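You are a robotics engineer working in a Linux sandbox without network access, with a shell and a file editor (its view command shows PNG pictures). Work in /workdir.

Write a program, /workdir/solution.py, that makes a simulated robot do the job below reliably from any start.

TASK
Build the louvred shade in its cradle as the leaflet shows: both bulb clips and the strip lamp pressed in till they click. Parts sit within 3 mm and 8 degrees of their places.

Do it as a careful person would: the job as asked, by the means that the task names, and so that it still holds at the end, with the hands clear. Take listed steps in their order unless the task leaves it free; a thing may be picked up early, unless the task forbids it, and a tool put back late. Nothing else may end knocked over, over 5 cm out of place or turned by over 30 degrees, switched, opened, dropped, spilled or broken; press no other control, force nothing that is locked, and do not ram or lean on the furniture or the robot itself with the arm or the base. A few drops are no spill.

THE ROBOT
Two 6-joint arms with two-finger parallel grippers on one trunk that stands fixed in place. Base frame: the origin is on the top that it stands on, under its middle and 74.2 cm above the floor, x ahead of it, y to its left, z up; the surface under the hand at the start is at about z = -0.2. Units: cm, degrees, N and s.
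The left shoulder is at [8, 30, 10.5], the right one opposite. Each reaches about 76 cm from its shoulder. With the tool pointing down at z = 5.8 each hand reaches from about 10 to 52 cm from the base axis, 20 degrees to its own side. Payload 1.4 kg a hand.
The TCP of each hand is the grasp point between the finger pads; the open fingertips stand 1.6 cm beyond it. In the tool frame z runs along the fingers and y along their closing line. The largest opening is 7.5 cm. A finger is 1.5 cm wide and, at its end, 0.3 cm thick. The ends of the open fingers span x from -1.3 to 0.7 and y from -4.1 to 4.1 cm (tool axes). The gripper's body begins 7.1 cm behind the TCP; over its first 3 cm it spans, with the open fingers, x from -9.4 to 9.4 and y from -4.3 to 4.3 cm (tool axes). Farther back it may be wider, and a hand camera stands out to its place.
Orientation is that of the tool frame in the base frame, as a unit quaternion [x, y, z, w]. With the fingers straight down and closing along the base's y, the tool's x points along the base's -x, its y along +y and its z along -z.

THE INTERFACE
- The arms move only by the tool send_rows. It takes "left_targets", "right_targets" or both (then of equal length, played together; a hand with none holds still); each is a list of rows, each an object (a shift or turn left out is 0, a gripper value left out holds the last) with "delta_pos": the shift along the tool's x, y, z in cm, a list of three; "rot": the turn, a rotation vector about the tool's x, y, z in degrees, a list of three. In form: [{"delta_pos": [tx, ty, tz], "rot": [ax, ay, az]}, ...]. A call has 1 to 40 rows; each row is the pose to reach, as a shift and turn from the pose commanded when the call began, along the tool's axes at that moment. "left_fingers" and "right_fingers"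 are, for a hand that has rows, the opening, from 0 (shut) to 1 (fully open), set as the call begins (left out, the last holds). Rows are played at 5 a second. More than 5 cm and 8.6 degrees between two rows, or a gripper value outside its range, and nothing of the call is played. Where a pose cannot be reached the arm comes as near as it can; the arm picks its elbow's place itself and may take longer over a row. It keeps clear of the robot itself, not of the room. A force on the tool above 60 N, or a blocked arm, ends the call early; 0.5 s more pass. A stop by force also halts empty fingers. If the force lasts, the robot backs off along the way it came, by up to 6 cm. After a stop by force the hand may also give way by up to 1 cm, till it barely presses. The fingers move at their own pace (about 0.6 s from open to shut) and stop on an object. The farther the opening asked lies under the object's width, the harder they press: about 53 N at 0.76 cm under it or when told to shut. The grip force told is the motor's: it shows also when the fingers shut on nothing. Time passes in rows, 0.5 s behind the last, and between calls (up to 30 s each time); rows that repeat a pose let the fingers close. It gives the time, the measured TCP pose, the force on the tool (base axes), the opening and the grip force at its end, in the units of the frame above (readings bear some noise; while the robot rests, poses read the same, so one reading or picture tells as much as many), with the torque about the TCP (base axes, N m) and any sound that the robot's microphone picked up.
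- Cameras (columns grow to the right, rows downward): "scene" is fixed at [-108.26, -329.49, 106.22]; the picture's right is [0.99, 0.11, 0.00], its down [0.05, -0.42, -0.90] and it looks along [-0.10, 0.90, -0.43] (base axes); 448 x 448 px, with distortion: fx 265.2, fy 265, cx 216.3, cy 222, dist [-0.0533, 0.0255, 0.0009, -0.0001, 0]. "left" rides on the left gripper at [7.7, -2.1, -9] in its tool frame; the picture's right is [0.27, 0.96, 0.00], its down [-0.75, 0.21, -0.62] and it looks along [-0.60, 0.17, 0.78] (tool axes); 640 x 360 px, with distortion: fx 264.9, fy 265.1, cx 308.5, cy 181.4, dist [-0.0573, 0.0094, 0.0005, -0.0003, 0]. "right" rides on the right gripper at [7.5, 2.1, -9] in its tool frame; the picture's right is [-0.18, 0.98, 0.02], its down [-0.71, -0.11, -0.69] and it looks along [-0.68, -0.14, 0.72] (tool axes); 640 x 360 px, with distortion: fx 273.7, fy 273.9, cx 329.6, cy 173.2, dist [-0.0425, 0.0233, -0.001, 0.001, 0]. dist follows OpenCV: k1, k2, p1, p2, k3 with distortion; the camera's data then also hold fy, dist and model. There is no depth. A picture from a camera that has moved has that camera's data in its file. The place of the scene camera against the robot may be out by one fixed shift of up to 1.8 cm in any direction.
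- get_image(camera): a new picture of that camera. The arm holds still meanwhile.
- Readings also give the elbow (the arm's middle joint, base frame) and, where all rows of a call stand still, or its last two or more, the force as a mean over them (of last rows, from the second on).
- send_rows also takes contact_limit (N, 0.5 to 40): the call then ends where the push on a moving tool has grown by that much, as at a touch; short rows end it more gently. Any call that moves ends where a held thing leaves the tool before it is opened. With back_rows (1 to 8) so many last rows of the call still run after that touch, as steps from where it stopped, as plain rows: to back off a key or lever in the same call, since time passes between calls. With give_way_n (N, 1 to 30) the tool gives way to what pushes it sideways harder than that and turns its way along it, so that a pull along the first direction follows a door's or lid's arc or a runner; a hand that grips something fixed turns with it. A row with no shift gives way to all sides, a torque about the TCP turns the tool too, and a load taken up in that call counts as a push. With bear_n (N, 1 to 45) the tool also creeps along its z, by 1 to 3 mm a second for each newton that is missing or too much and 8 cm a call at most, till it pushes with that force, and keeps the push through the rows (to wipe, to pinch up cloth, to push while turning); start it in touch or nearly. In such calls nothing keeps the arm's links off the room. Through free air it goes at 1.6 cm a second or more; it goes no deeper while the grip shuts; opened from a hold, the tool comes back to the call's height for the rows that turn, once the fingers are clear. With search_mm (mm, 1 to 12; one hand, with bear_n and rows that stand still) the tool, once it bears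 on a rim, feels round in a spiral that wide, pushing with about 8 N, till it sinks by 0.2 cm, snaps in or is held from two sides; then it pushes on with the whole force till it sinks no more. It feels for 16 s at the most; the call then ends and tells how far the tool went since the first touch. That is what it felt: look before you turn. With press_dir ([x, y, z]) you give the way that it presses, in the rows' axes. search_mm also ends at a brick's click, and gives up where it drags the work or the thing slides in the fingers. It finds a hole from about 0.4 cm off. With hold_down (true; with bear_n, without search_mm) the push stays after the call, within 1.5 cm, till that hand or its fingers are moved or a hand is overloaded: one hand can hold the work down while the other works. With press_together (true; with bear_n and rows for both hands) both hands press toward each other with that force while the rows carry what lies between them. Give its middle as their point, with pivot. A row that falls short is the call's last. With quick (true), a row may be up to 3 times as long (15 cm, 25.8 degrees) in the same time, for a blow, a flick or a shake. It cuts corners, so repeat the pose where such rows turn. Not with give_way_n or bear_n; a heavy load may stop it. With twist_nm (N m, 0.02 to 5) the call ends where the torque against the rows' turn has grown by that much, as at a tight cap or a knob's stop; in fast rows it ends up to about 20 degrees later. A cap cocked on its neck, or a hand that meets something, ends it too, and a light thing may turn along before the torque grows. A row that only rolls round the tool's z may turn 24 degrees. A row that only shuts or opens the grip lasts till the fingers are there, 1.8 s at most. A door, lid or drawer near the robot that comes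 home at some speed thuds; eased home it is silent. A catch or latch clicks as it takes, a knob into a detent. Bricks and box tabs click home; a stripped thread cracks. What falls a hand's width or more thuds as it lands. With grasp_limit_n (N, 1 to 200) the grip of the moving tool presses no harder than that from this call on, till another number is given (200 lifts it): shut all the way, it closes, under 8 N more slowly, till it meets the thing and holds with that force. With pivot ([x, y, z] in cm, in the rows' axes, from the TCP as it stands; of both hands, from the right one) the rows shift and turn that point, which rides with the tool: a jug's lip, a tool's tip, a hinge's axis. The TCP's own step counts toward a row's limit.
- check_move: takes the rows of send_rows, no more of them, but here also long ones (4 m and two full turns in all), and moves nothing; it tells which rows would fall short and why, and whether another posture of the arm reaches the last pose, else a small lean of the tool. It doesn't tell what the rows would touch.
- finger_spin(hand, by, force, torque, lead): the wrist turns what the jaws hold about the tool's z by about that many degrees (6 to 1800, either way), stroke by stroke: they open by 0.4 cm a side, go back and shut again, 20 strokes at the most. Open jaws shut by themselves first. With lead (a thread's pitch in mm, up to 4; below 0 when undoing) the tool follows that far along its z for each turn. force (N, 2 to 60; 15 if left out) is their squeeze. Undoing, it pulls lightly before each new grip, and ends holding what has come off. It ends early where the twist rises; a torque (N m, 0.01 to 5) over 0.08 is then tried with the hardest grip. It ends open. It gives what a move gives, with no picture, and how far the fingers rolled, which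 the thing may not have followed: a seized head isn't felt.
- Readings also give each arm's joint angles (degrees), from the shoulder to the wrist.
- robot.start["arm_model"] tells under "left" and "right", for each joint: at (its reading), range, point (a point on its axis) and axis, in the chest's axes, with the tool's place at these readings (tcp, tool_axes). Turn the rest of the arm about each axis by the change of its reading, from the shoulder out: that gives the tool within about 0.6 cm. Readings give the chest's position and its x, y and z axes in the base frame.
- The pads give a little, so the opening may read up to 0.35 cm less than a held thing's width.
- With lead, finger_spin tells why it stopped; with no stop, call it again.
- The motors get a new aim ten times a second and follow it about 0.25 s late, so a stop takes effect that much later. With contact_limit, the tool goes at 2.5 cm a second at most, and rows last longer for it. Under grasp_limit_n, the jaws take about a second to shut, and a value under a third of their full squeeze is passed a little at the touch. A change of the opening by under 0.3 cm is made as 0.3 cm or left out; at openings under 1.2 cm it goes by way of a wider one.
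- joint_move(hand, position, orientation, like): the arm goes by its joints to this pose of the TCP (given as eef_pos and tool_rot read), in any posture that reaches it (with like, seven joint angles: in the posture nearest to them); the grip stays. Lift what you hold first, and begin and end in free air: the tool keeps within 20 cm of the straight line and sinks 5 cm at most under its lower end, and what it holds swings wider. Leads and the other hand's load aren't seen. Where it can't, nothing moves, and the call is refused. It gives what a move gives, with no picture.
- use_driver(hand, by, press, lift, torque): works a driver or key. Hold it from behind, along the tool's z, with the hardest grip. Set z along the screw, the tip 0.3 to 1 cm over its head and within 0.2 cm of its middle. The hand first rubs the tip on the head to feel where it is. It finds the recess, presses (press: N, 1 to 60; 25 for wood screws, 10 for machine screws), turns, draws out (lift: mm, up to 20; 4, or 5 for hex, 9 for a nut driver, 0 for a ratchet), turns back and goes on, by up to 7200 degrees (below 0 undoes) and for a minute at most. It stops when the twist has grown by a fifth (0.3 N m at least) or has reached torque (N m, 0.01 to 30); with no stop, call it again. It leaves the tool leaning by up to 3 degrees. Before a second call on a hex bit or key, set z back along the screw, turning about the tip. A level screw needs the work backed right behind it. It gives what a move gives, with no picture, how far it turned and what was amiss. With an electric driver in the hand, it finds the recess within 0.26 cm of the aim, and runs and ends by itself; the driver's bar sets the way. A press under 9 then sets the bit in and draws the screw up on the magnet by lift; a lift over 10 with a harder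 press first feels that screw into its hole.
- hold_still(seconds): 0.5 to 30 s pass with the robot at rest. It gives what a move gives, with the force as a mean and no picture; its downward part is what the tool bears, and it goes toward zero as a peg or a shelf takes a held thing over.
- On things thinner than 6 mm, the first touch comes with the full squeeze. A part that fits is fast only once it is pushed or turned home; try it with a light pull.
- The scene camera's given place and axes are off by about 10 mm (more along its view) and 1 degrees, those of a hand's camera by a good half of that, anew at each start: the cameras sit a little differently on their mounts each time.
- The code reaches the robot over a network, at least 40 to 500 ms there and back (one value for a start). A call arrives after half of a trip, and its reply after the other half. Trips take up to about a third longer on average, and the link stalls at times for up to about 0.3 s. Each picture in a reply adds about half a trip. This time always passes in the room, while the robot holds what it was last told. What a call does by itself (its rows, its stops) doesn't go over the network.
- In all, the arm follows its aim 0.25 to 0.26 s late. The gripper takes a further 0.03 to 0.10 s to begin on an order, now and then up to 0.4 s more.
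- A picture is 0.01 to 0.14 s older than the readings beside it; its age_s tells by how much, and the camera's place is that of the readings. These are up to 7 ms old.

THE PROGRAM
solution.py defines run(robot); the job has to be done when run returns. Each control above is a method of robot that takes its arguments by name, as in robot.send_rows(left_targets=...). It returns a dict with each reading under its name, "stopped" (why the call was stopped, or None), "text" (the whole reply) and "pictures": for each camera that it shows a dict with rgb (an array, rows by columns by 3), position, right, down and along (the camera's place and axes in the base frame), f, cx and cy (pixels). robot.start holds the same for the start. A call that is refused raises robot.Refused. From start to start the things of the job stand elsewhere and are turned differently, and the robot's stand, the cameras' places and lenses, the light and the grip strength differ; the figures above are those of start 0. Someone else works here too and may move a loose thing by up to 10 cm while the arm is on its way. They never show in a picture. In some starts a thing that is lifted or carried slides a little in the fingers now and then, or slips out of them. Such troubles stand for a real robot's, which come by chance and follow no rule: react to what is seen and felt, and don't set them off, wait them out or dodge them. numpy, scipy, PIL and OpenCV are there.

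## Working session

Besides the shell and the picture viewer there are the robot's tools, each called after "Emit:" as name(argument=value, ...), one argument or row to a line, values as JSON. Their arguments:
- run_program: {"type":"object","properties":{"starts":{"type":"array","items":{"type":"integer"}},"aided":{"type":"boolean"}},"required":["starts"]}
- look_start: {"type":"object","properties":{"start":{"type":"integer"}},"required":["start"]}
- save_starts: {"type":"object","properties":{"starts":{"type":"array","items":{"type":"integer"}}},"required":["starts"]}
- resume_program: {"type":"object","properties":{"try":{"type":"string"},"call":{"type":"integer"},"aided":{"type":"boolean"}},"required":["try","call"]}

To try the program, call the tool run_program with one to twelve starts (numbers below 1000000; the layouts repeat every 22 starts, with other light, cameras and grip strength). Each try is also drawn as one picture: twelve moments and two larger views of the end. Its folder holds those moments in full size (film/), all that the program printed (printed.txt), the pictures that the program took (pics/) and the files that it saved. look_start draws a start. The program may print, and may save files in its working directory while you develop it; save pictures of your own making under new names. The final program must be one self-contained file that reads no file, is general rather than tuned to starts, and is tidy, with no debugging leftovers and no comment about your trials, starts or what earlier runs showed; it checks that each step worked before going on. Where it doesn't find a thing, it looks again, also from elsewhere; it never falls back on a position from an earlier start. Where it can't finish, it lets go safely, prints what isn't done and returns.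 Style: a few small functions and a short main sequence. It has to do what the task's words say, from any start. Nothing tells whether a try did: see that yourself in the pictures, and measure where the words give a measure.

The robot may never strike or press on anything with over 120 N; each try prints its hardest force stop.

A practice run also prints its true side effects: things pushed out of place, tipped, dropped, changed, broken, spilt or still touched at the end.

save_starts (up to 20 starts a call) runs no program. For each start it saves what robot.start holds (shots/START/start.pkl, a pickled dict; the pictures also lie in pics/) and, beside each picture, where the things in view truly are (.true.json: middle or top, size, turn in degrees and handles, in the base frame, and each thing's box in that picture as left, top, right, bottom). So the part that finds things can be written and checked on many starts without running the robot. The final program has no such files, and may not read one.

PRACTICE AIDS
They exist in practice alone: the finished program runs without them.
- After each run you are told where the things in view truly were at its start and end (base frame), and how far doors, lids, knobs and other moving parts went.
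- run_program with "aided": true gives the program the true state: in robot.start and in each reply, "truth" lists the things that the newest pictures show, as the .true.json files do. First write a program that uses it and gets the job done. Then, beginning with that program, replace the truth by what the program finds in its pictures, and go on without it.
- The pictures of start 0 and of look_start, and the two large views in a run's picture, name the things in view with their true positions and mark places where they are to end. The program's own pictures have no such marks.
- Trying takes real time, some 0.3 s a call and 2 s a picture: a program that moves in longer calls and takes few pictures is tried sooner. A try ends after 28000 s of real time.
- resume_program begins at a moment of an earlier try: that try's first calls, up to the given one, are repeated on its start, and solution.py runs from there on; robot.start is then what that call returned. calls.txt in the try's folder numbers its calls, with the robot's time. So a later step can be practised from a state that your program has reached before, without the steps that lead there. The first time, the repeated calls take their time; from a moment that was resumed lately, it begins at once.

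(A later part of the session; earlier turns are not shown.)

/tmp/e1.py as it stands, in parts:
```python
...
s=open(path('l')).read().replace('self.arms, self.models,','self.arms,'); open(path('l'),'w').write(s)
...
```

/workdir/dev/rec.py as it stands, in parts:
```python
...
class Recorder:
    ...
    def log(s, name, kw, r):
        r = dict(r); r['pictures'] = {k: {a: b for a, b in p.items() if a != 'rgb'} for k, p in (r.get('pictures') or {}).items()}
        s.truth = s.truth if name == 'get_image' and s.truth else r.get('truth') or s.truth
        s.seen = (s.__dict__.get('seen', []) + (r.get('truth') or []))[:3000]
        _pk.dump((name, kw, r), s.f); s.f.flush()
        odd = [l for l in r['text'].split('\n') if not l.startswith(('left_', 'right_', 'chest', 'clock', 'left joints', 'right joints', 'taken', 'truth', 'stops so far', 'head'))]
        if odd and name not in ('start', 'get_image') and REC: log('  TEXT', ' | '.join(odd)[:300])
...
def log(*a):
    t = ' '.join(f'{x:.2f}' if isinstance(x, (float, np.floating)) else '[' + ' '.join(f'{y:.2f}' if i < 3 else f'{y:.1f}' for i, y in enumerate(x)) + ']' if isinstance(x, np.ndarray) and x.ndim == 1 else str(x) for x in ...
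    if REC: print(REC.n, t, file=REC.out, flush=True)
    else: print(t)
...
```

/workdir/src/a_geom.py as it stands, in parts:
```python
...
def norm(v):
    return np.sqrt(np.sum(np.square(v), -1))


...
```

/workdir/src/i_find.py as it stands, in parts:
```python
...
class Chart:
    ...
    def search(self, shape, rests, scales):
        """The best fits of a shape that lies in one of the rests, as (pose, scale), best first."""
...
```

Emit:
run_program(
  starts=[73,111,112,119,121,122,125,126,127,128],
  aided=true,
)

```text
start 73: the program ran to its end; ended at 2344 s after 946 calls; force stops 0; side effects: none; picture: runs/028_start73/film.png
truly, at the start (base frame, cm): slotted trough middle [33.5, 23.7, 2.3], turned -52.0 degrees; reflector strip middle [19.8, -7.4, 0.3], turned -111.0 degrees; brass louvre middle [36.3, -30.4, 1.4], turned -2.0 degrees; brass louvre middle [39.2, -30.5, 1.4], turned -2.0 degrees; brass louvre middle [41.9, -30.6, 1.4], turned -2.0 degrees; brass louvre middle [44.9, -30.6, 1.4], turned -2.0 degrees; brass louvre middle [47.6, -30.7, 1.4], turned -2.0 degrees; walnut end cheek middle [30.6, -30.3, 3.1], turned -2.0 degrees; walnut end cheek middle [50.5, -30.8, 3.1], turned -2.0 degrees; bulb clip middle [45.9, -19.4, 0.5], turned 55.0 degrees; strip lamp middle [49.3, -3.8, 1.7], turned -92.0 degrees; dimmer packet middle [30.8, -42.3, 1.1], turned -40.0 degrees; white spares box inner wall middle [31.0, -54.9, -0.2], turned to 0.0 degrees (shut 90.0, open 0.0); white spares box left front ear middle [43.5, -61.1, -0.2], turned to -0.0 degrees (shut 90.0, open 0.0); white spares box front wall middle [30.5, -60.3, -0.2], turned to -0.0 degrees (shut 90.0, open 0.0); leaflet middle [63.6, 3.2, 12.9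], turned -90.0 degrees
truly, at the end (base frame, cm): slotted trough middle [37.6, -6.3, 3.4], turned -92.0 degrees; reflector strip middle [37.6, -6.4, 1.7], turned -92.0 degrees; brass louvre middle [33.3, -30.3, 1.4], turned -2.0 degrees; brass louvre middle [36.3, -30.4, 1.4], turned -2.0 degrees; brass louvre middle [39.2, -30.5, 1.4], turned -2.0 degrees; brass louvre middle [41.9, -30.6, 1.4], turned -2.0 degrees; brass louvre middle [44.9, -30.6, 1.4], turned -2.0 degrees; brass louvre middle [47.6, -30.7, 1.4], turned -2.0 degrees; walnut end cheek middle [34.1, -37.9, 1.6], turned 50.0 degrees; walnut end cheek middle [37.2, -18.8, 4.3], turned 88.0 degrees; bulb clip middle [37.9, 4.1, 2.6], turned 88.0 degrees; strip lamp middle [37.6, -6.3, 3.1], turned -92.0 degrees; dimmer packet middle [30.8, -42.3, 1.1], turned -40.0 degrees; white spares box inner wall middle [31.0, -54.9, -0.2], turned to 0.0 degrees (shut 90.0, open 0.0); white spares box wall top middle [30.7, -57.6, -0.2], turned to 0.0 degrees (shut 90.0, open 0.0); white spares box front wall middle [30.5, -60.3, -0.2], turned to -0.0 degrees (shut 90.0, open 0.0)
truly, parts that move: white spares box inner wall turns from 90 (shut) to 0 (open) degrees: 0 at the start, 0 to 0 on the way, 0 at the end; white spares box left front ear turns from 90 (shut) to 0 (open) degrees: -0 at the start, -0 to -0 on the way, -0 at the end; white spares box front wall turns from 90 (shut) to 0 (open) degrees: -0 at the start, -0 to -0 on the way, -0 at the end; white spares box right side turns from 90 (shut) to 0 (open) degrees: 0 at the start, 0 to 0 on the way, 0 at the end; white spares box right front ear turns from 90 (shut) to 0 (open) degrees: -0 at the start, -0 to -0 on the way, -0 at the end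; white spares box wall top turns from 90 (shut) to 0 (open) degrees: 0 at the start, 0 to 0 on the way, 0 at the end; white spares box left side turns from 90 (shut) to 0 (open) degrees: 0 at the start, 0 to 0 on the way, 0 at the end; white spares box back wall turns from 90 (shut) to 0 (open) degrees: -0 at the start, -0 to -0 on the way, -0 at the end
cheek: stopped in row 5 (right hand): the held thing left the tool; the commanded pose is now the measured one
cheek: the cheek is not to be seen
cheek: the fingers missed it
cheek: the cheek is not to be seen
cheek: the cheek is not to be seen
cheek: the fingers missed it
cheek: the cheek is not to be seen
cheek: the cheek is not to be seen
cheek: the fingers missed it
cheek: the cheek is not to be seen
cheek: the fingers missed it
cheek: the fingers missed it
cheek: the cheek is not to be seen
cheek: the cheek is not to be seen
Stopped, because the cheek would not go in.
Not fitted: cheek, louvre, louvre, louvre, louvre, louvre, louvre

start 111: the program ran to its end; ended at 1048 s after 571 calls; force stops 0; side effects: none; picture: runs/028_start111/film.png
truly, at the start (base frame, cm): slotted trough middle [28.6, 21.9, 2.1], turned -160.0 degrees; reflector strip middle [20.1, -1.9, 0.1], turned -82.0 degrees; brass louvre middle [36.6, -26.2, 1.2], turned 6.0 degrees; brass louvre middle [39.3, -25.9, 1.2], turned 6.0 degrees; brass louvre middle [42.1, -25.6, 1.2], turned 6.0 degrees; brass louvre middle [44.9, -25.3, 1.2], turned 6.0 degrees; brass louvre middle [47.6, -25.0, 1.2], turned 6.0 degrees; brass louvre middle [50.4, -24.7, 1.2], turned 6.0 degrees; walnut end cheek middle [33.7, -26.5, 2.9], turned 6.0 degrees; walnut end cheek middle [53.1, -24.4, 2.9], turned 6.0 degrees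; strip lamp middle [48.6, 2.3, 1.6], turned -84.0 degrees; dimmer packet middle [31.3, -38.8, 0.8], turned -37.0 degrees; white spares box right front ear middle [31.1, -52.4, -0.4], turned to -0.0 degrees (shut 90.0, open 0.0); white spares box inner wall middle [44.9, -54.6, -0.4], turned to 0.0 degrees (shut 90.0, open 0.0); white spares box wall top middle [43.6, -56.9, -0.4], turned to 0.0 degrees (shut 90.0, open 0.0); white spares box front wall middle [42.2, -59.2, -0.4], turned to -0.0 degrees (shut 90.0, open 0.0)
truly, at the end (base frame, cm): slotted trough middle [37.3, -2.1, 3.2], turned 96.0 degrees; reflector strip middle [37.4, -2.0, 1.5], turned -84.0 degrees; brass louvre middle [37.7, -6.5, 5.6], turned 96.0 degrees; brass louvre middle [37.4, -3.5, 5.6], turned 96.0 degrees; brass louvre middle [38.1, -9.5, 5.6], turned 96.0 degrees; brass louvre middle [36.9, 2.4, 5.6], turned 96.0 degrees; brass louvre middle [36.6, 5.4, 5.6], turned 96.0 degrees; brass louvre middle [37.2, -0.6, 5.6], turned 96.0 degrees; walnut end cheek middle [36.1, 10.1, 4.0], turned 96.0 degrees; walnut end cheek middle [38.6, -14.2, 4.0], turned 96.0 degrees; bulb clip middle [38.4, -12.2, 2.4], turned 96.0 degrees; bulb clip middle [36.2, 8.1, 2.4], turned 95.0 degrees; strip lamp middle [37.3, -2.1, 2.9], turned -84.0 degrees; dimmer packet middle [31.3, -38.8, 0.8], turned -37.0 degrees; white spares box right front ear middle [31.1, -52.4, -0.4], turned to -0.0 degrees (shut 90.0, open 0.0); white spares box right side middle [26.4, -60.4, -0.4], turned to 0.0 degrees (shut 90.0, open 0.0)
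truly, parts that move: white spares box right front ear turns from 90 (shut) to 0 (open) degrees: -0 at the start, -0 to -0 on the way, -0 at the end; white spares box inner wall turns from 90 (shut) to 0 (open) degrees: 0 at the start, 0 to 0 on the way, 0 at the end; white spares box wall top turns from 90 (shut) to 0 (open) degrees: 0 at the start, 0 to 0 on the way, 0 at the end; white spares box front wall turns from 90 (shut) to 0 (open) degrees: -0 at the start, -0 to -0 on the way, -0 at the end; white spares box right side turns from 90 (shut) to 0 (open) degrees: 0 at the start, 0 to 0 on the way, 0 at the end; white spares box back wall turns from 90 (shut) to 0 (open) degrees: -0 at the start, -0 to -0 on the way, -0 at the end; white spares box right lid wing turns from 90 (shut) to 0 (open) degrees: 0 at the start, 0 to 0 on the way, 0 at the end; white spares box right back ear turns from 90 (shut) to 0 (open) degrees: 0 at the start, 0 to 0 on the way, 0 at the end
The shade is built.

start 112: the program ran to its end; ended at 1046 s after 480 calls; force stops 0; side effects: none; picture: runs/028_start112/film.png
truly, at the start (base frame, cm): slotted trough middle [36.4, 24.3, 1.7], turned 151.0 degrees; brass louvre middle [35.4, -28.7, 0.8], turned 1.0 degrees; brass louvre middle [38.3, -28.6, 0.8], turned 1.0 degrees; brass louvre middle [41.1, -28.6, 0.8], turned 1.0 degrees; brass louvre middle [43.8, -28.6, 0.8], turned 1.0 degrees; brass louvre middle [46.8, -28.5, 0.8], turned 1.0 degrees; brass louvre middle [49.4, -28.5, 0.8], turned 1.0 degrees; walnut end cheek middle [32.6, -28.7, 2.5], turned 1.0 degrees; walnut end cheek middle [52.3, -28.4, 2.5], turned 1.0 degrees; strip lamp middle [50.2, -1.5, 1.1], turned -89.0 degrees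; dimmer packet middle [34.5, -42.6, 1.3], turned -12.0 degrees; white spares box inner wall middle [35.5, -52.1, -0.8], turned to 0.0 degrees (shut 90.0, open 0.0); white spares box wall top middle [35.1, -54.7, -0.8], turned to 0.0 degrees (shut 90.0, open 0.0); white spares box front wall middle [34.8, -57.3, -0.8], turned to -0.0 degrees (shut 90.0, open 0.0); white spares box left front ear middle [47.7, -58.9, -0.8], turned to -0.0 degrees (shut 90.0, open 0.0); leaflet middle [64.3, 0.7, 12.3], turned -88.0 degrees
truly, at the end (base frame, cm): slotted trough middle [38.6, -4.6, 2.8], turned 91.0 degrees; reflector strip middle [38.6, -4.6, 1.1], turned 91.0 degrees; brass louvre middle [35.4, -28.7, 0.8], turned 1.0 degrees; brass louvre middle [38.3, -28.6, 0.8], turned 1.0 degrees; brass louvre middle [41.1, -28.6, 0.8], turned 1.0 degrees; brass louvre middle [43.8, -28.6, 0.8], turned 1.0 degrees; brass louvre middle [46.8, -28.5, 0.8], turned 1.0 degrees; brass louvre middle [49.4, -28.5, 0.8], turned 1.0 degrees; walnut end cheek middle [32.6, -28.7, 2.5], turned 1.0 degrees; walnut end cheek middle [52.3, -28.4, 2.5], turned 1.0 degrees; bulb clip middle [14.1, -24.9, -0.1], turned -74.0 degrees; bulb clip middle [38.7, -14.9, 2.0], turned 91.0 degrees; strip lamp middle [50.2, -1.5, 1.1], turned -89.0 degrees; dimmer packet middle [34.5, -42.6, 1.3], turned -12.0 degrees; white spares box inner wall middle [35.5, -52.1, -0.8], turned to 0.0 degrees (shut 90.0, open 0.0); white spares box right front ear middle [21.9, -55.4, -0.8], turned to -0.0 degrees (shut 90.0, open 0.0)
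truly, parts that move: white spares box inner wall turns from 90 (shut) to 0 (open) degrees: 0 at the start, 0 to 0 on the way, 0 at the end; white spares box wall top turns from 90 (shut) to 0 (open) degrees: 0 at the start, 0 to 0 on the way, 0 at the end; white spares box front wall turns from 90 (shut) to 0 (open) degrees: -0 at the start, -0 to -0 on the way, -0 at the end; white spares box left front ear turns from 90 (shut) to 0 (open) degrees: -0 at the start, -0 to -0 on the way, -0 at the end; white spares box right side turns from 90 (shut) to 0 (open) degrees: 0 at the start, 0 to 0 on the way, 0 at the end; white spares box right front ear turns from 90 (shut) to 0 (open) degrees: -0 at the start, -0 to -0 on the way, -0 at the end; white spares box left side turns from 90 (shut) to 0 (open) degrees: 0 at the start, 0 to 0 on the way, 0 at the end; white spares box back wall turns from 90 (shut) to 0 (open) degrees: -0 at the start, -0 to -0 on the way, -0 at the end
clip: there is no way to move it
clip: there is no way to move it
clip: there is no way to move it
clip: there is no way to move it
clip: there is no way to move it
clip: there is no way to move it
clip: there is no way to move it
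clip: there is no way to move it
clip: there is no way to move it
clip: there is no way to move it
clip: there is no way to move it
clip: there is no way to move it
clip: there is no way to move it
clip: there is no way to move it
Stopped, because the clip would not go in.
Not fitted: clip, lamp, cheek, cheek, louvre, louvre, louvre, louvre, louvre, louvre

start 119: the program ran to its end; ended at 1133 s after 602 calls; force stops 0; side effects: none; picture: runs/028_start119/film.png
truly, at the start (base frame, cm): slotted trough middle [27.3, 28.7, 2.1], turned -175.0 degrees; reflector strip middle [14.0, 5.4, -0.1], turned -82.0 degrees; brass louvre middle [31.5, -28.3, 1.1], turned 4.0 degrees; brass louvre middle [34.7, -28.0, 1.1], turned 4.0 degrees; brass louvre middle [37.8, -27.8, 1.1], turned 4.0 degrees; brass louvre middle [40.7, -27.7, 1.1], turned 4.0 degrees; brass louvre middle [44.0, -27.4, 1.1], turned 4.0 degrees; brass louvre middle [46.9, -27.3, 1.1], turned 4.0 degrees; walnut end cheek middle [28.5, -28.5, 3.0], turned 4.0 degrees; walnut end cheek middle [50.1, -27.0, 3.0], turned 4.0 degrees; strip lamp middle [45.4, -0.3, 1.5], turned -86.0 degrees; dimmer packet middle [34.9, -43.6, 0.5], turned -2.0 degrees; white spares box inner wall middle [38.5, -53.6, -0.6], turned to 0.0 degrees (shut 90.0, open 0.0); white spares box wall top middle [38.1, -56.3, -0.6], turned to 0.0 degrees (shut 90.0, open 0.0); white spares box front wall middle [37.7, -58.9, -0.6], turned to -0.0 degrees (shut 90.0, open 0.0); white spares box right front ear middle [24.9, -56.8, -0.6], turned to -0.0 degrees (shut 90.0, open 0.0)
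truly, at the end (base frame, cm): slotted trough middle [34.2, -4.0, 3.3], turned 94.0 degrees; brass louvre middle [34.4, -8.9, 6.0], turned 94.0 degrees; brass louvre middle [34.3, -5.7, 6.0], turned 94.0 degrees; brass louvre middle [34.6, -12.2, 6.0], turned 93.0 degrees; brass louvre middle [34.1, -2.4, 6.0], turned 94.0 degrees; brass louvre middle [33.6, 4.2, 6.0], turned 94.0 degrees; brass louvre middle [33.8, 1.0, 6.0], turned 94.0 degrees; walnut end cheek middle [35.0, -17.5, 4.3], turned 94.0 degrees; walnut end cheek middle [33.3, 9.5, 4.3], turned 94.0 degrees; dimmer packet middle [34.9, -43.6, 0.5], turned -2.0 degrees; white spares box inner wall middle [38.5, -53.6, -0.6], turned to 0.0 degrees (shut 90.0, open 0.0); white spares box wall top middle [38.1, -56.3, -0.6], turned to 0.0 degrees (shut 90.0, open 0.0); white spares box front wall middle [37.7, -58.9, -0.6], turned to -0.0 degrees (shut 90.0, open 0.0); white spares box right side middle [23.5, -65.9, -0.6], turned to 0.0 degrees (shut 90.0, open 0.0); white spares box middle [36.4, -67.8, -0.6], turned 171.0 degrees; white spares box left front ear middle [50.6, -60.6, -0.6], turned to -0.0 degrees (shut 90.0, open 0.0)
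truly, parts that move: white spares box inner wall turns from 90 (shut) to 0 (open) degrees: 0 at the start, 0 to 0 on the way, 0 at the end; white spares box wall top turns from 90 (shut) to 0 (open) degrees: 0 at the start, 0 to 0 on the way, 0 at the end; white spares box front wall turns from 90 (shut) to 0 (open) degrees: -0 at the start, -0 to -0 on the way, -0 at the end; white spares box right front ear turns from 90 (shut) to 0 (open) degrees: -0 at the start, -0 to -0 on the way, -0 at the end; white spares box right side turns from 90 (shut) to 0 (open) degrees: 0 at the start, 0 to 0 on the way, 0 at the end; white spares box left side turns from 90 (shut) to 0 (open) degrees: 0 at the start, 0 to 0 on the way, 0 at the end; white spares box back wall turns from 90 (shut) to 0 (open) degrees: -0 at the start, -0 to -0 on the way, -0 at the end; white spares box left front ear turns from 90 (shut) to 0 (open) degrees: -0 at the start, -0 to -0 on the way, -0 at the end
The shade is built.

start 121: the program ran to its end; ended at 1092 s after 560 calls; force stops 0; side effects: none; picture: runs/028_start121/film.png
truly, at the start (base frame, cm): slotted trough middle [31.6, 22.9, 2.7], turned 28.0 degrees; reflector strip middle [25.1, -8.5, 0.6], turned -106.0 degrees; brass louvre middle [31.8, -32.3, 1.8], turned -6.0 degrees; brass louvre middle [34.9, -32.7, 1.8], turned -6.0 degrees; brass louvre middle [37.9, -33.0, 1.8], turned -6.0 degrees; brass louvre middle [40.7, -33.2, 1.8], turned -6.0 degrees; brass louvre middle [43.8, -33.6, 1.8], turned -6.0 degrees; brass louvre middle [46.6, -33.8, 1.8], turned -6.0 degrees; walnut end cheek middle [28.9, -32.0, 3.6], turned -6.0 degrees; walnut end cheek middle [49.7, -34.1, 3.6], turned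 -6.0 degrees; bulb clip middle [44.7, -23.0, 0.8], turned 98.0 degrees; strip lamp middle [49.3, 13.8, 1.2], turned 90.0 degrees; dimmer packet middle [31.8, -52.1, 1.3], turned -10.0 degrees; leaflet middle [64.5, -6.9, 13.2], turned -95.0 degrees; white spares box inner wall middle [28.9, -61.2, 0.1], turned to 0.0 degrees (shut 90.0, open 0.0); white spares box front wall middle [27.8, -66.4, 0.1], turned to -0.0 degrees (shut 90.0, open 0.0)
truly, at the end (base frame, cm): slotted trough middle [38.2, -8.8, 3.9], turned -96.0 degrees; brass louvre middle [37.6, -13.6, 6.5], turned 84.0 degrees; brass louvre middle [38.0, -10.4, 6.5], turned 84.0 degrees; brass louvre middle [38.3, -7.2, 6.5], turned 85.0 degrees; brass louvre middle [37.3, -16.7, 6.5], turned 84.0 degrees; brass louvre middle [39.0, -0.8, 6.5], turned 85.0 degrees; brass louvre middle [38.6, -4.0, 6.5], turned 84.0 degrees; walnut end cheek middle [39.6, 4.2, 4.8], turned 84.0 degrees; walnut end cheek middle [36.8, -21.8, 4.8], turned 84.0 degrees; strip lamp middle [38.2, -8.8, 3.6], turned 84.0 degrees; dimmer packet middle [31.8, -52.1, 1.3], turned -10.0 degrees; white spares box inner wall middle [28.9, -61.2, 0.1], turned to 0.0 degrees (shut 90.0, open 0.0); white spares box wall top middle [28.4, -63.8, 0.1], turned to 0.0 degrees (shut 90.0, open 0.0); white spares box front wall middle [27.8, -66.4, 0.1], turned to -0.0 degrees (shut 90.0, open 0.0); white spares box left front ear middle [40.6, -68.9, 0.1], turned to -0.0 degrees (shut 90.0, open 0.0); white spares box right side middle [13.3, -72.6, 0.1], turned to 0.0 degrees (shut 90.0, open 0.0)
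truly, parts that move: white spares box inner wall turns from 90 (shut) to 0 (open) degrees: 0 at the start, 0 to 0 on the way, 0 at the end; white spares box front wall turns from 90 (shut) to 0 (open) degrees: -0 at the start, -0 to -0 on the way, -0 at the end; white spares box right side turns from 90 (shut) to 0 (open) degrees: 0 at the start, 0 to 0 on the way, 0 at the end; white spares box right front ear turns from 90 (shut) to 0 (open) degrees: -0 at the start, -0 to -0 on the way, -0 at the end; white spares box wall top turns from 90 (shut) to 0 (open) degrees: 0 at the start, 0 to 0 on the way, 0 at the end; white spares box left side turns from 90 (shut) to 0 (open) degrees: 0 at the start, 0 to 0 on the way, 0 at the end; white spares box left front ear turns from 90 (shut) to 0 (open) degrees: -0 at the start, -0 to -0 on the way, -0 at the end
The shade is built.

start 122: the program ran to its end; ended at 1033 s after 559 calls; force stops 0; side effects: none; picture: runs/028_start122/film.png
truly, at the start (base frame, cm): 
truly, at the end (base frame, cm): 
The shade is built.

start 125: the program ran to its end; ended at 2058 s after 745 calls; force stops 0; side effects: none; picture: runs/028_start125/film.png
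truly, at the start (base frame, cm): slotted trough middle [34.5, 24.4, 2.5], turned 97.0 degrees; reflector strip middle [18.2, 1.4, 0.3], turned -97.0 degrees; brass louvre middle [35.3, -32.4, 1.5], turned -3.0 degrees; brass louvre middle [38.4, -32.6, 1.5], turned -3.0 degrees; brass louvre middle [41.5, -32.7, 1.5], turned -3.0 degrees; walnut end cheek middle [22.8, -31.8, 3.4], turned -3.0 degrees; walnut end cheek middle [44.8, -32.9, 3.4], turned -3.0 degrees; strip lamp middle [42.9, -5.7, 1.9], turned -93.0 degrees; dimmer packet middle [27.0, -45.3, 1.0], turned 21.0 degrees; leaflet middle [56.9, -5.2, 12.8], turned -92.0 degrees; white spares box inner wall middle [26.2, -54.4, -0.3], turned to 0.0 degrees (shut 90.0, open 0.0); white spares box front wall middle [24.8, -59.6, -0.3], turned to -0.0 degrees (shut 90.0, open 0.0); white spares box left side middle [34.9, -71.7, -0.3], turned to 0.0 degrees (shut 90.0, open 0.0); white spares box middle [22.4, -68.3, -0.3], turned 164.0 degrees
truly, at the end (base frame, cm): slotted trough middle [31.4, -8.3, 3.8], turned 87.0 degrees; reflector strip middle [31.3, -8.3, 1.9], turned -93.0 degrees; brass louvre middle [25.9, -32.0, 1.5], turned -3.0 degrees; brass louvre middle [29.2, -32.1, 1.5], turned -3.0 degrees; brass louvre middle [32.3, -32.3, 1.5], turned -3.0 degrees; brass louvre middle [35.3, -32.4, 1.5], turned -3.0 degrees; brass louvre middle [38.4, -32.6, 1.5], turned -3.0 degrees; brass louvre middle [41.5, -32.7, 1.5], turned -3.0 degrees; walnut end cheek middle [22.8, -31.8, 3.4], turned -3.0 degrees; walnut end cheek middle [44.8, -32.9, 3.4], turned -3.0 degrees; bulb clip middle [30.8, -19.8, 2.8], turned 88.0 degrees; strip lamp middle [42.9, -5.7, 1.9], turned -93.0 degrees; dimmer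 packet middle [27.0, -45.3, 1.0], turned 21.0 degrees; white spares box inner wall middle [26.2, -54.4, -0.3], turned to 0.0 degrees (shut 90.0, open 0.0); white spares box front wall middle [24.8, -59.6, -0.3], turned to -0.0 degrees (shut 90.0, open 0.0); white spares box left front ear middle [37.4, -62.8, -0.3], turned to -0.0 degrees (shut 90.0, open 0.0)
truly, parts that move: white spares box inner wall turns from 90 (shut) to 0 (open) degrees: 0 at the start, 0 to 0 on the way, 0 at the end; white spares box front wall turns from 90 (shut) to 0 (open) degrees: -0 at the start, -0 to -0 on the way, -0 at the end; white spares box left side turns from 90 (shut) to 0 (open) degrees: 0 at the start, 0 to 0 on the way, 0 at the end; white spares box right side turns from 90 (shut) to 0 (open) degrees: 0 at the start, 0 to 0 on the way, 0 at the end; white spares box right front ear turns from 90 (shut) to 0 (open) degrees: -0 at the start, -0 to -0 on the way, -0 at the end; white spares box wall top turns from 90 (shut) to 0 (open) degrees: 0 at the start, 0 to 0 on the way, 0 at the end; white spares box left front ear turns from 90 (shut) to 0 (open) degrees: -0 at the start, -0 to -0 on the way, -0 at the end; white spares box back wall turns from 90 (shut) to 0 (open) degrees: -0 at the start, -0 to -0 on the way, -0 at the end
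clip: it is not where it was
clip: the clip is not to be seen
clip: the fingers missed it
clip: the clip is not to be seen
clip: the fingers missed it
clip: there is no way to move it
clip: the clip is not to be seen
clip: the clip is not to be seen
clip: the clip is not to be seen
clip: the fingers missed it
clip: there is no way to move it
clip: the clip is not to be seen
clip: the arm fell short
clip: it is not where it was
Stopped, because the clip would not go in.
Not fitted: clip, lamp, cheek, cheek, louvre, louvre, louvre, louvre, louvre, louvre

start 126: the program ran to its end; ended at 1222 s after 660 calls; force stops 0; side effects: none; picture: runs/028_start126/film.png
truly, at the start (base frame, cm): slotted trough middle [30.2, 26.2, 2.1], turned 71.0 degrees; brass louvre middle [34.4, -29.2, 1.2], turned 2.0 degrees; brass louvre middle [37.4, -29.1, 1.2], turned 2.0 degrees; brass louvre middle [40.4, -29.0, 1.2], turned 2.0 degrees; brass louvre middle [43.2, -28.8, 1.2], turned 2.0 degrees; brass louvre middle [46.3, -28.7, 1.2], turned 2.0 degrees; brass louvre middle [49.1, -28.6, 1.2], turned 2.0 degrees; walnut end cheek middle [31.3, -27.8, 3.0], turned 3.0 degrees; walnut end cheek middle [52.1, -28.5, 3.0], turned 2.0 degrees; strip lamp middle [48.7, -1.6, 1.5], turned -88.0 degrees; dimmer packet middle [36.1, -43.8, 0.7], turned -42.0 degrees; white spares box inner wall middle [32.9, -53.9, -0.5], turned to 0.0 degrees (shut 90.0, open 0.0); white spares box wall top middle [33.0, -56.5, -0.5], turned to 0.0 degrees (shut 90.0, open 0.0); white spares box left front ear middle [46.1, -58.6, -0.5], turned to -0.0 degrees (shut 90.0, open 0.0); white spares box front wall middle [33.1, -59.2, -0.5], turned to -0.0 degrees (shut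 90.0, open 0.0); leaflet middle [62.4, 0.3, 12.6], turned -87.0 degrees
truly, at the end (base frame, cm): slotted trough middle [37.3, -5.0, 3.3], turned -88.0 degrees; brass louvre middle [37.3, -3.5, 5.8], turned -88.0 degrees; brass louvre middle [37.4, -6.6, 5.8], turned 92.0 degrees; brass louvre middle [37.5, -9.8, 5.8], turned 93.0 degrees; brass louvre middle [37.6, -12.9, 5.8], turned 92.0 degrees; brass louvre middle [37.0, 2.9, 5.8], turned 92.0 degrees; brass louvre middle [37.1, -0.3, 5.8], turned 92.0 degrees; walnut end cheek middle [36.8, 7.9, 4.2], turned -87.0 degrees; walnut end cheek middle [37.8, -18.0, 4.2], turned 92.0 degrees; strip lamp middle [37.3, -5.0, 3.0], turned -87.0 degrees; dimmer packet middle [36.1, -43.8, 0.7], turned -42.0 degrees; white spares box inner wall middle [32.9, -53.9, -0.5], turned to 0.0 degrees (shut 90.0, open 0.0); white spares box wall top middle [33.0, -56.5, -0.5], turned to 0.0 degrees (shut 90.0, open 0.0); white spares box front wall middle [33.1, -59.2, -0.5], turned to -0.0 degrees (shut 90.0, open 0.0); white spares box left front ear middle [46.1, -58.6, -0.5], turned to -0.0 degrees (shut 90.0, open 0.0); white spares box middle [33.4, -68.2, -0.5], turned -178.0 degrees
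truly, parts that move: white spares box inner wall turns from 90 (shut) to 0 (open) degrees: 0 at the start, 0 to 0 on the way, 0 at the end; white spares box wall top turns from 90 (shut) to 0 (open) degrees: 0 at the start, 0 to 0 on the way, 0 at the end; white spares box left front ear turns from 90 (shut) to 0 (open) degrees: -0 at the start, -0 to -0 on the way, -0 at the end; white spares box front wall turns from 90 (shut) to 0 (open) degrees: -0 at the start, -0 to -0 on the way, -0 at the end; white spares box right front ear turns from 90 (shut) to 0 (open) degrees: -0 at the start, -0 to -0 on the way, -0 at the end; white spares box right side turns from 90 (shut) to 0 (open) degrees: 0 at the start, 0 to 0 on the way, 0 at the end; white spares box left side turns from 90 (shut) to 0 (open) degrees: 0 at the start, 0 to 0 on the way, 0 at the end; white spares box right back ear turns from 90 (shut) to 0 (open) degrees: 0 at the start, 0 to 0 on the way, 0 at the end
cheek: it does not go in
The shade is built.

start 127: the program ran to its end; ended at 1175 s after 556 calls; force stops 0; side effects: none; picture: runs/028_start127/film.png
truly, at the start (base frame, cm): slotted trough middle [40.1, 29.0, 2.3], turned 68.0 degrees; reflector strip middle [15.3, -7.1, 0.0], turned 84.0 degrees; brass louvre middle [33.0, -30.0, 1.3], turned 0.0 degrees; brass louvre middle [36.4, -30.1, 1.3], turned 0.0 degrees; brass louvre middle [39.5, -30.1, 1.3], turned 0.0 degrees; brass louvre middle [42.5, -30.1, 1.3], turned 0.0 degrees; brass louvre middle [45.8, -30.1, 1.3], turned 0.0 degrees; brass louvre middle [48.8, -30.1, 1.3], turned 0.0 degrees; walnut end cheek middle [30.0, -30.0, 3.2], turned 0.0 degrees; walnut end cheek middle [52.0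, -30.1, 3.2], turned 0.0 degrees; bulb clip middle [46.6, -20.0, 0.3], turned 123.0 degrees; strip lamp middle [49.2, -3.1, 1.7], turned -90.0 degrees; dimmer packet middle [33.8, -43.9, 0.7], turned -136.0 degrees; white spares box left front ear middle [42.6, -56.5, -0.5], turned to -0.0 degrees (shut 90.0, open 0.0); white spares box inner wall middle [28.6, -55.6, -0.5], turned to 0.0 degrees (shut 90.0, open 0.0); white spares box wall top middle [29.5, -58.1, -0.5], turned to 0.0 degrees (shut 90.0, open 0.0)
truly, at the end (base frame, cm): slotted trough middle [37.5, -6.0, 3.5], turned -90.0 degrees; reflector strip middle [37.6, -5.9, 1.6], turned 90.0 degrees; brass louvre middle [37.4, -11.1, 6.2], turned 89.0 degrees; brass louvre middle [37.4, -7.7, 6.2], turned 90.0 degrees; brass louvre middle [37.4, -14.4, 6.2], turned 90.0 degrees; brass louvre middle [37.5, -4.3, 6.2], turned 90.0 degrees; brass louvre middle [37.5, -1.0, 6.2], turned 90.0 degrees; brass louvre middle [37.5, 2.4, 6.2], turned 90.0 degrees; walnut end cheek middle [37.6, 7.8, 4.5], turned -91.0 degrees; walnut end cheek middle [37.4, -19.8, 4.5], turned 90.0 degrees; bulb clip middle [37.6, 5.6, 2.6], turned 90.0 degrees; strip lamp middle [37.5, -5.8, 3.2], turned -91.0 degrees; dimmer packet middle [33.8, -43.9, 0.7], turned -136.0 degrees; white spares box inner wall middle [28.6, -55.6, -0.5], turned to 0.0 degrees (shut 90.0, open 0.0); white spares box wall top middle [29.5, -58.1, -0.5], turned to 0.0 degrees (shut 90.0, open 0.0); white spares box front wall middle [30.3, -60.7, -0.5], turned to -0.0 degrees (shut 90.0, open 0.0)
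truly, parts that move: white spares box left front ear turns from 90 (shut) to 0 (open) degrees: -0 at the start, -0 to -0 on the way, -0 at the end; white spares box inner wall turns from 90 (shut) to 0 (open) degrees: 0 at the start, 0 to 0 on the way, 0 at the end; white spares box wall top turns from 90 (shut) to 0 (open) degrees: 0 at the start, 0 to 0 on the way, 0 at the end; white spares box front wall turns from 90 (shut) to 0 (open) degrees: -0 at the start, -0 to -0 on the way, -0 at the end; white spares box right side turns from 90 (shut) to 0 (open) degrees: 0 at the start, 0 to 0 on the way, 0 at the end; white spares box left side turns from 90 (shut) to 0 (open) degrees: 0 at the start, 0 to 0 on the way, 0 at the end
The shade is built.

start 128: the program ran to its end; ended at 1006 s after 554 calls; force stops 0; side effects: none; picture: runs/028_start128/film.png
truly, at the start (base frame, cm): slotted trough middle [33.0, 18.6, 2.3], turned -5.0 degrees; reflector strip middle [18.5, -6.7, 0.2], turned 68.0 degrees; brass louvre middle [32.5, -31.6, 1.3], turned -3.0 degrees; brass louvre middle [35.7, -31.8, 1.3], turned -3.0 degrees; brass louvre middle [38.7, -31.9, 1.3], turned -3.0 degrees; brass louvre middle [41.6, -32.1, 1.3], turned -3.0 degrees; brass louvre middle [44.8, -32.3, 1.3], turned -3.0 degrees; brass louvre middle [47.6, -32.5, 1.3], turned -3.0 degrees; walnut end cheek middle [29.5, -31.4, 3.2], turned -3.0 degrees; walnut end cheek middle [50.7, -32.7, 3.2], turned -3.0 degrees; bulb clip middle [40.2, -42.1, 0.4], turned 43.0 degrees; strip lamp middle [49.6, -5.6, 1.7], turned -93.0 degrees; dimmer packet middle [31.3, -47.2, 0.9], turned -52.0 degrees; leaflet middle [62.5, -5.7, 12.7], turned -93.0 degrees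; white spares box inner wall middle [39.8, -62.9, -0.4], turned to 0.0 degrees (shut 90.0, open 0.0); white spares box wall top middle [38.1, -64.9, -0.4], turned to 0.0 degrees (shut 90.0, open 0.0)
truly, at the end (base frame, cm): slotted trough middle [38.0, -7.8, 3.5], turned -93.0 degrees; reflector strip middle [37.9, -7.9, 1.7], turned 87.0 degrees; brass louvre middle [37.6, -12.7, 6.1], turned 87.0 degrees; brass louvre middle [37.8, -9.4, 6.1], turned 87.0 degrees; brass louvre middle [38.1, -6.3, 6.1], turned 86.0 degrees; brass louvre middle [37.5, -15.9, 6.1], turned 86.0 degrees; brass louvre middle [38.5, 0.2, 6.1], turned 86.0 degrees; brass louvre middle [38.3, -3.0, 6.1], turned 86.0 degrees; walnut end cheek middle [38.8, 5.4, 4.4], turned -93.0 degrees; walnut end cheek middle [37.2, -21.1, 4.4], turned 87.0 degrees; bulb clip middle [38.7, 3.3, 2.6], turned 87.0 degrees; strip lamp middle [38.0, -7.8, 3.2], turned -93.0 degrees; dimmer packet middle [31.3, -47.2, 0.9], turned -52.0 degrees; white spares box right front ear middle [26.5, -58.5, -0.4], turned to -0.0 degrees (shut 90.0, open 0.0); white spares box right side middle [20.6, -65.7, -0.4], turned to 0.0 degrees (shut 90.0, open 0.0); white spares box inner wall middle [39.8, -62.9, -0.4], turned to 0.0 degrees (shut 90.0, open 0.0)
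truly, parts that move: white spares box inner wall turns from 90 (shut) to 0 (open) degrees: 0 at the start, 0 to 0 on the way, 0 at the end; white spares box wall top turns from 90 (shut) to 0 (open) degrees: 0 at the start, 0 to 0 on the way, 0 at the end; white spares box right side turns from 90 (shut) to 0 (open) degrees: 0 at the start, 0 to 0 on the way, 0 at the end; white spares box right front ear turns from 90 (shut) to 0 (open) degrees: -0 at the start, -0 to -0 on the way, -0 at the end; white spares box front wall turns from 90 (shut) to 0 (open) degrees: -0 at the start, -0 to -0 on the way, -0 at the end; white spares box left side turns from 90 (shut) to 0 (open) degrees: 0 at the start, 0 to 0 on the way, 0 at the end; white spares box right back ear turns from 90 (shut) to 0 (open) degrees: 0 at the start, 0 to 0 on the way, 0 at the end
clip: it is not where it was
The shade is built.
```

```bash
cd /workdir && for r in 73 112 125; do echo == $r; n=$(grep -m1 TROUBLE runs/028_start$r/log.txt | cut -d' ' -f1); grep -E "find (clip|packet)|cradle" runs/028_start$r/log.txt | awk '$1<90' | cut -c1-150;  dev/l 028_start$r $((n-14)) $((n+60)) "peck|lined" 24; done
```

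```text
== 73
66 find cradle 0.59 0.27 [38.26 -6.15 1.39]
66 cradle [38.26 -6.17 -0.00 -0.0 0.0 -91.4] 0.94 [-8.75 14.98 0.00 0.0 -0.0 0.0]
69 find packet 0.78 0.27 [31.46 -41.87 1.54]
69 find clip 0.55 0.27 [46.43 -19.07 0.69]
69 find clip 0.55 0.27 [23.31 -24.90 0.75]
295 check cheek 4 [.54 .30] [-.02 .05 .06] T(-.11 .05 .09 y0 t0)
295 === 6 cheek cpu 84
295 plan 0 right 36.61 2.74 [38.51 6.25 1.59 .1 -.2 88.4] cpu 84
297   view cheek [.64 .61 .56]
297 seen [-.03 .02 -.01 -.1 -.1 0]
299   view cheek [.62 .58 .55]
301 grip [-.09 -.01 .06 .1 -.1 .1] .68 .74
302 load .83
303   view cheek [.35 .50 .46]
303 in hand [-.08 -.01 -.05 .1 .5 -.1]
304   TEXT stopped in row 5 (right hand): the held thing left the tool; the commanded pose is now the measured one
304 TROUBLE stopped in row 5 (right hand): the held thing left the tool; the commanded pose is now the measured one
307 scan 8 [2.63 3.29 4.35]
326 find cheek .22 .38 [44.18 -40.42 3.51]
326 find cheek .29 .38 [18.96 -40.26 4.35]
326 scan 6 [1.53 1.81 3.66]
338 find cheek .25 .38 [38.10 6.25 4.56]
338 scan 7 [.11 1.88 3.45]
353 find cheek .16 .27 [38.62 6.65 4.42]
353 TROUBLE the cheek is not to be seen
353 scan 7 [2.21 2.63 3.89]
== 112
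66 find cradle 0.57 0.27 [37.89 -4.40 1.02]
66 cradle [37.87 -4.42 -0.00 -0.0 0.0 -88.6] 0.94 [-2.77 15.21 0.00 0.0 0.0 0.0]
66 find packet 0.76 0.27 [34.06 -42.41 2.46]
66 find clip 0.51 0.27 [26.65 -8.00 0.77]
66 find clip 0.43 0.27 [13.54 -25.06 0.73]
211 down [-.14 .16 .15 -.1 .1 -.3] T(-.12 -.04 .20 y0 t1)
212 press 8 [-.07 .16 .17 -.2 0 -.2] T(-.12 -.04 .20 y0 t1)
213   TEXT heard: snap
213 press 16 [-.04 .21 .05 0 0 -.2] T(-.02 -.04 .10 y0 t1)
216 === 3 clip cpu 76
216 TROUBLE there is no way to move it
216 scan 7 [1.83 2.75 3.83]
233 find clip .56 .38 [13.55 -25.02 .70]
233 TROUBLE there is no way to move it
233 scan 7 [1.78 2.62 3.52]
249 find clip .48 .38 [13.55 -25.05 .69]
249 TROUBLE there is no way to move it
249 scan 14 [1.13 2.13 3.05]
== 125
66 find cradle 0.65 0.27 [31.50 -8.44 2.33]
66 cradle [31.51 -8.45 -0.00 -0.0 0.0 -93.2] 1.04 [-3.24 14.45 0.00 0.0 0.0 0.0]
72 find packet 0.69 0.27 [26.90 -45.28 1.20]
72 find clip 0.53 0.27 [5.89 -13.11 0.68]
72 find clip 0.49 0.27 [22.75 -10.46 0.80]
178 down [-.09 .06 .13 -.1 0 .3] T(.02 .08 .10 y1 t0)
179 press 8 [-.10 .03 .16 -.2 0 .2] T(.03 -.02 .10 y1 t0)
180   TEXT heard: snap
180 press 16 [-.15 -.04 .09 -.2 -.1 0] T(-.07 -.02 0 y1 t0)
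183 === 3 clip cpu 74
183 plan 0 left 57.66 4.87 [32.11 3.12 1.67 0 .1 -93.1] cpu 74
187   view clip [0 -.04 -.07]
187 TROUBLE it is not where it was
187 scan 7 [.23 2.20 4.03]
190 route 19 -.30
204 find clip .20 .38 [9.40 -20.26 1.08]
204 find clip .14 .38 [4.57 -1.34 3.06]
204 scan 7 [.26 .61 3.67]
218 route 9 0
220 find clip .28 .38 [27.56 -36.04 1.36]
220 scan 9 [1.17 1.96 3.39]
240 find clip .23 .27 [34.37 -28.29 1.09]
240 TROUBLE the clip is not to be seen
240 scan 8 [1.13 1.91 2.98]
241 route 27 0
244 route 19 -.30
```

```bash
cd /workdir; cat dev/tr.py; cat > /tmp/c.py <<'E'
import pickle,glob,numpy as np
def stream(f):
    f=open(f,'rb'); L=[]
    while True:
        try: L.append(pickle.load(f))
        except Exception: return L
for r in ('028_start125','028_start112'):
    L=stream(f'/workdir/runs/{r}/log.pkl'); seen=[]
    for n,e in enumerate(L):
        for t in e[2].get('truth') or []:
            if 'clip' in t['name'] and t['centre'][2]<1.5:
                k=(tuple(np.round(t['centre'])),t['tilt'])
                m=[s for s in seen if np.linalg.norm(np.array(s[0])-t['centre'])<.7]
                if m: m[0][-1]=n
                else: seen.append([t['centre'],t['yaw'],t['tilt'],n,n])
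    print(r); [print(' ',s) for s in seen]
E
python /tmp/c.py
```

```text
"""tr.py run from to name.."""
exec(open('/workdir/dev/core.py').read())
R=Run(sys.argv[1])
for n in range(int(sys.argv[2]),int(sys.argv[3])+1):
    nm,kw,r=R.L[n-R.n0]
    if nm=='get_image': continue
    s='left' if any(k.startswith('left') for k in kw) or kw.get('hand')=='left' else 'right'
    print(n,s[0],r[s+'_eef_pos'],'gap',round(kw.get(s+'_fingers',np.nan)*7.5,2),r[s+'_finger_gap'],r[s+'_grip_force'],r[s+'_wrist_force'],*[f"{t['name'][-6:]}{t['centre']}y{t['yaw']:.0f}t{t['tilt']}" for t in r.get('truth') or [] if any(k in t['name'] for k in sys.argv[4:])])
028_start125
  [[22.6, -10.4, 0.5], 18.0, 90, 10, 130]
  [[5.8, -13.2, 0.5], 78.0, 90, 12, 165]
  [[16.7, 1.3, 0.5], 55.0, 90, 136, 146]
  [[16.0, -10.5, 1.3], 91.0, 20, 152, 153]
  [[15.5, -9.9, 1.1], 91.0, 0, 154, 162]
  [[-1.1, -10.2, 0.5], 50.0, 90, 187, 734]
028_start112
  [[27.4, -8.0, -0.1], 79.0, 90, 10, 73]
  [[14.1, -24.9, -0.1], -74.0, 90, 12, 480]
  [[23.8, -19.9, 0.7], 19.0, 91, 78, 78]
  [[23.8, -20.0, -0.1], 21.0, 91, 79, 155]
  [[20.9, -16.8, 0.7], 60.0, 91, 160, 160]
  [[20.9, -16.9, -0.1], 80.0, 91, 161, 173]
  [[17.7, -7.9, 0.6], 30.0, 9, 179, 191]
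```

View /workdir/runs/028_start125/film.png

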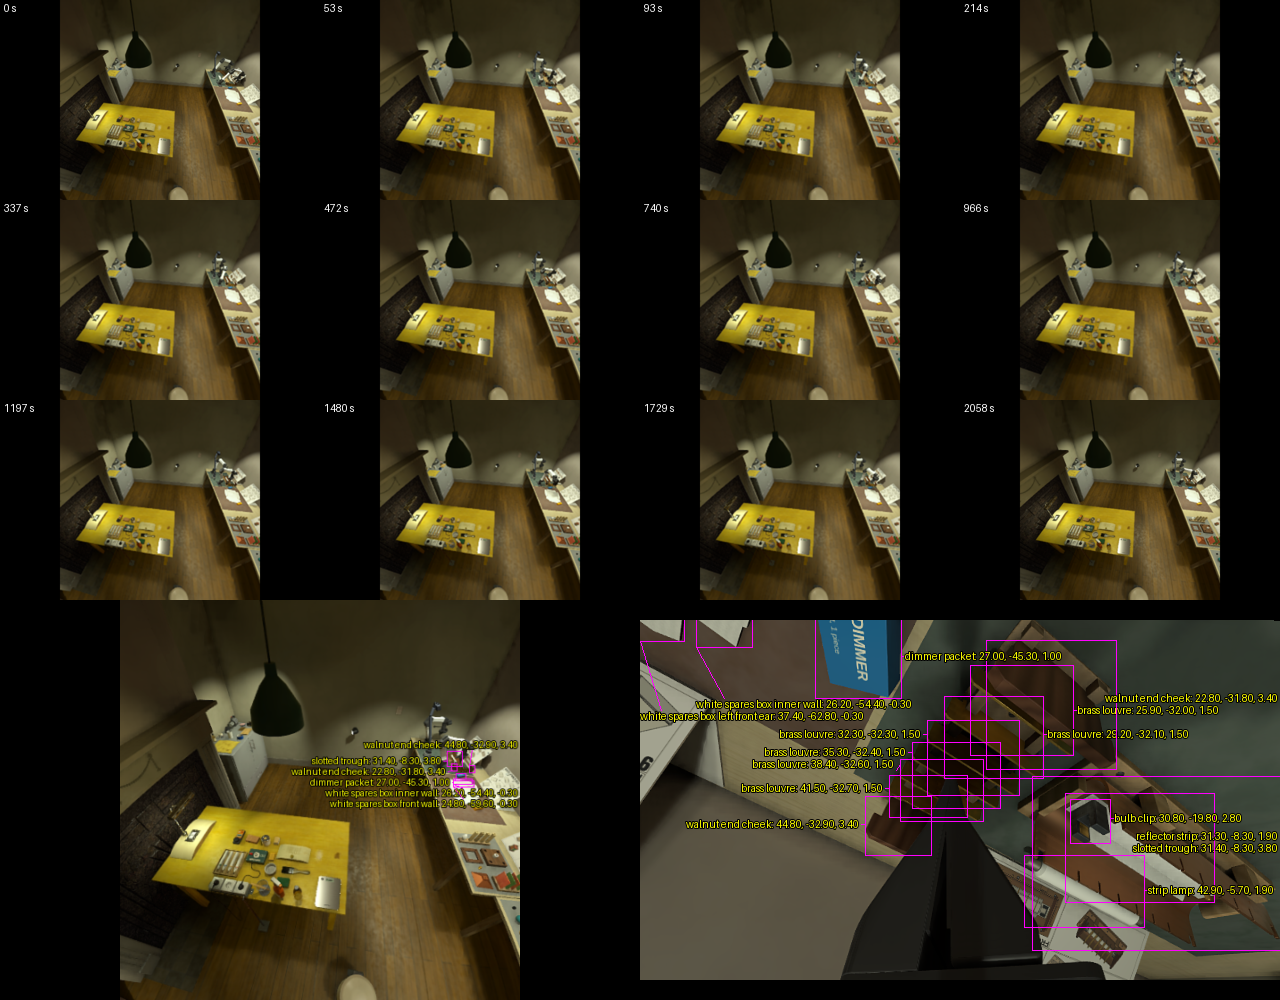

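```bash
cd /workdir && cat > dev/t32.py <<'E'
"""clip start places, and later jumps, per layout"""
import pickle,glob,numpy as np,re,collections
def stream(f):
    f=open(f,'rb'); L=[]
    while True:
        try: L.append(pickle.load(f))
        except Exception: return L
D=collections.defaultdict(dict)
for r in sorted(glob.glob('/workdir/runs/0[12]*_start*')):
    s=int(re.search(r'start(\d+)',r)[1])
    if s in D[s%22] and len(D[s%22][s])==2: continue
    try: L=stream(f'{r}/log.pkl')
    except Exception: continue
    seen=[]
    for n,e in enumerate(L[:66]):
        for t in e[2].get('truth') or []:
            if 'clip' in t['name'] and not any(np.linalg.norm(np.array(c[0])-t['centre'])<.7 for c in seen): seen.append((t['centre'],t['yaw'],t['tilt']))
    if len(seen)==2: D[s%22][s]=sorted(seen)
for k in sorted(D): print(k,' | '.join(f"{s}: "+' '.join(f"({c[0]:.0f},{c[1]:.0f} y{y:.0f} t{t})" for c,y,t in v) for s,v in sorted(D[k].items())))
E
python dev/t32.py
```

```text
0 0: (24,-30 y148 t90) (40,-36 y39 t90) | 44: (24,-30 y148 t90) (40,-36 y39 t90)
1 1: (26,-4 y129 t90) (28,-10 y141 t90) | 111: (26,-4 y129 t90) (28,-10 y141 t90)
2 2: (14,-25 y-74 t90) (27,-8 y79 t90) | 112: (14,-25 y-74 t90) (27,-8 y79 t90)
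3 3: (24,-22 y-47 t90) (36,-40 y60 t90) | 69: (24,-22 y-47 t90) (36,-40 y60 t90)
4 4: (14,-33 y74 t90) (30,-21 y53 t90) | 48: (14,-33 y74 t90) (30,-21 y53 t90)
5 5: (23,-31 y-71 t90) (42,-44 y133 t90) | 71: (23,-31 y-71 t90) (42,-44 y133 t90)
6 6: (17,-22 y-134 t90) (18,-32 y-133 t90) | 50: (17,-22 y-134 t90) (18,-32 y-133 t90)
7 7: (23,-25 y117 t90) (46,-19 y55 t90) | 73: (23,-25 y117 t90) (46,-19 y55 t90)
8 8: (18,-26 y66 t90) (46,-3 y-135 t90) | 52: (18,-26 y66 t90) (46,-3 y-135 t90)
9 9: (17,-24 y118 t90) (26,-36 y71 t90) | 119: (17,-24 y118 t90) (26,-36 y71 t90)
10 10: (24,-30 y-155 t90) (45,-24 y169 t90) | 76: (24,-30 y-155 t90) (45,-24 y169 t90)
11 11: (27,-23 y136 t90) (45,-23 y98 t90) | 121: (27,-23 y136 t90) (45,-23 y98 t90)
12 12: (9,-15 y-107 t90) (19,6 y-134 t90) | 122: (9,-15 y-107 t90) (19,6 y-134 t90)
13 13: (24,-24 y35 t90) (46,-13 y122 t90) | 79: (24,-24 y35 t90) (46,-13 y122 t90) | 101: (24,-24 y35 t90) (46,-13 y122 t90)
14 14: (16,24 y-47 t90) (24,31 y-63 t90) | 58: (16,24 y-47 t90) (24,31 y-63 t90) | 102: (16,24 y-47 t90) (24,31 y-63 t90)
15 15: (6,-13 y78 t90) (23,-10 y18 t90) | 103: (6,-13 y78 t90) (23,-10 y18 t90) | 125: (6,-13 y78 t90) (23,-10 y18 t90)
16 16: (23,-23 y165 t90) (28,-38 y58 t90) | 104: (23,-23 y165 t90) (28,-38 y58 t90) | 126: (23,-23 y165 t90) (28,-38 y58 t90)
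17 17: (26,-6 y-48 t90) (47,-20 y123 t90) | 105: (26,-6 y-48 t90) (47,-20 y123 t90) | 127: (26,-6 y-48 t90) (47,-20 y123 t90)
18 18: (28,-22 y-142 t90) (40,-42 y43 t90) | 106: (28,-22 y-142 t90) (40,-42 y43 t90) | 128: (28,-22 y-142 t90) (40,-42 y43 t90)
19 19: (28,-16 y135 t90) (50,-18 y158 t90) | 41: (28,-16 y135 t90) (50,-18 y158 t90)
20 20: (23,4 y-123 t90) (27,0 y141 t90) | 86: (23,4 y-123 t90) (27,0 y141 t90)
21 21: (12,15 y16 t90) (23,30 y-169 t90) | 65: (12,15 y16 t90) (23,30 y-169 t90)
```

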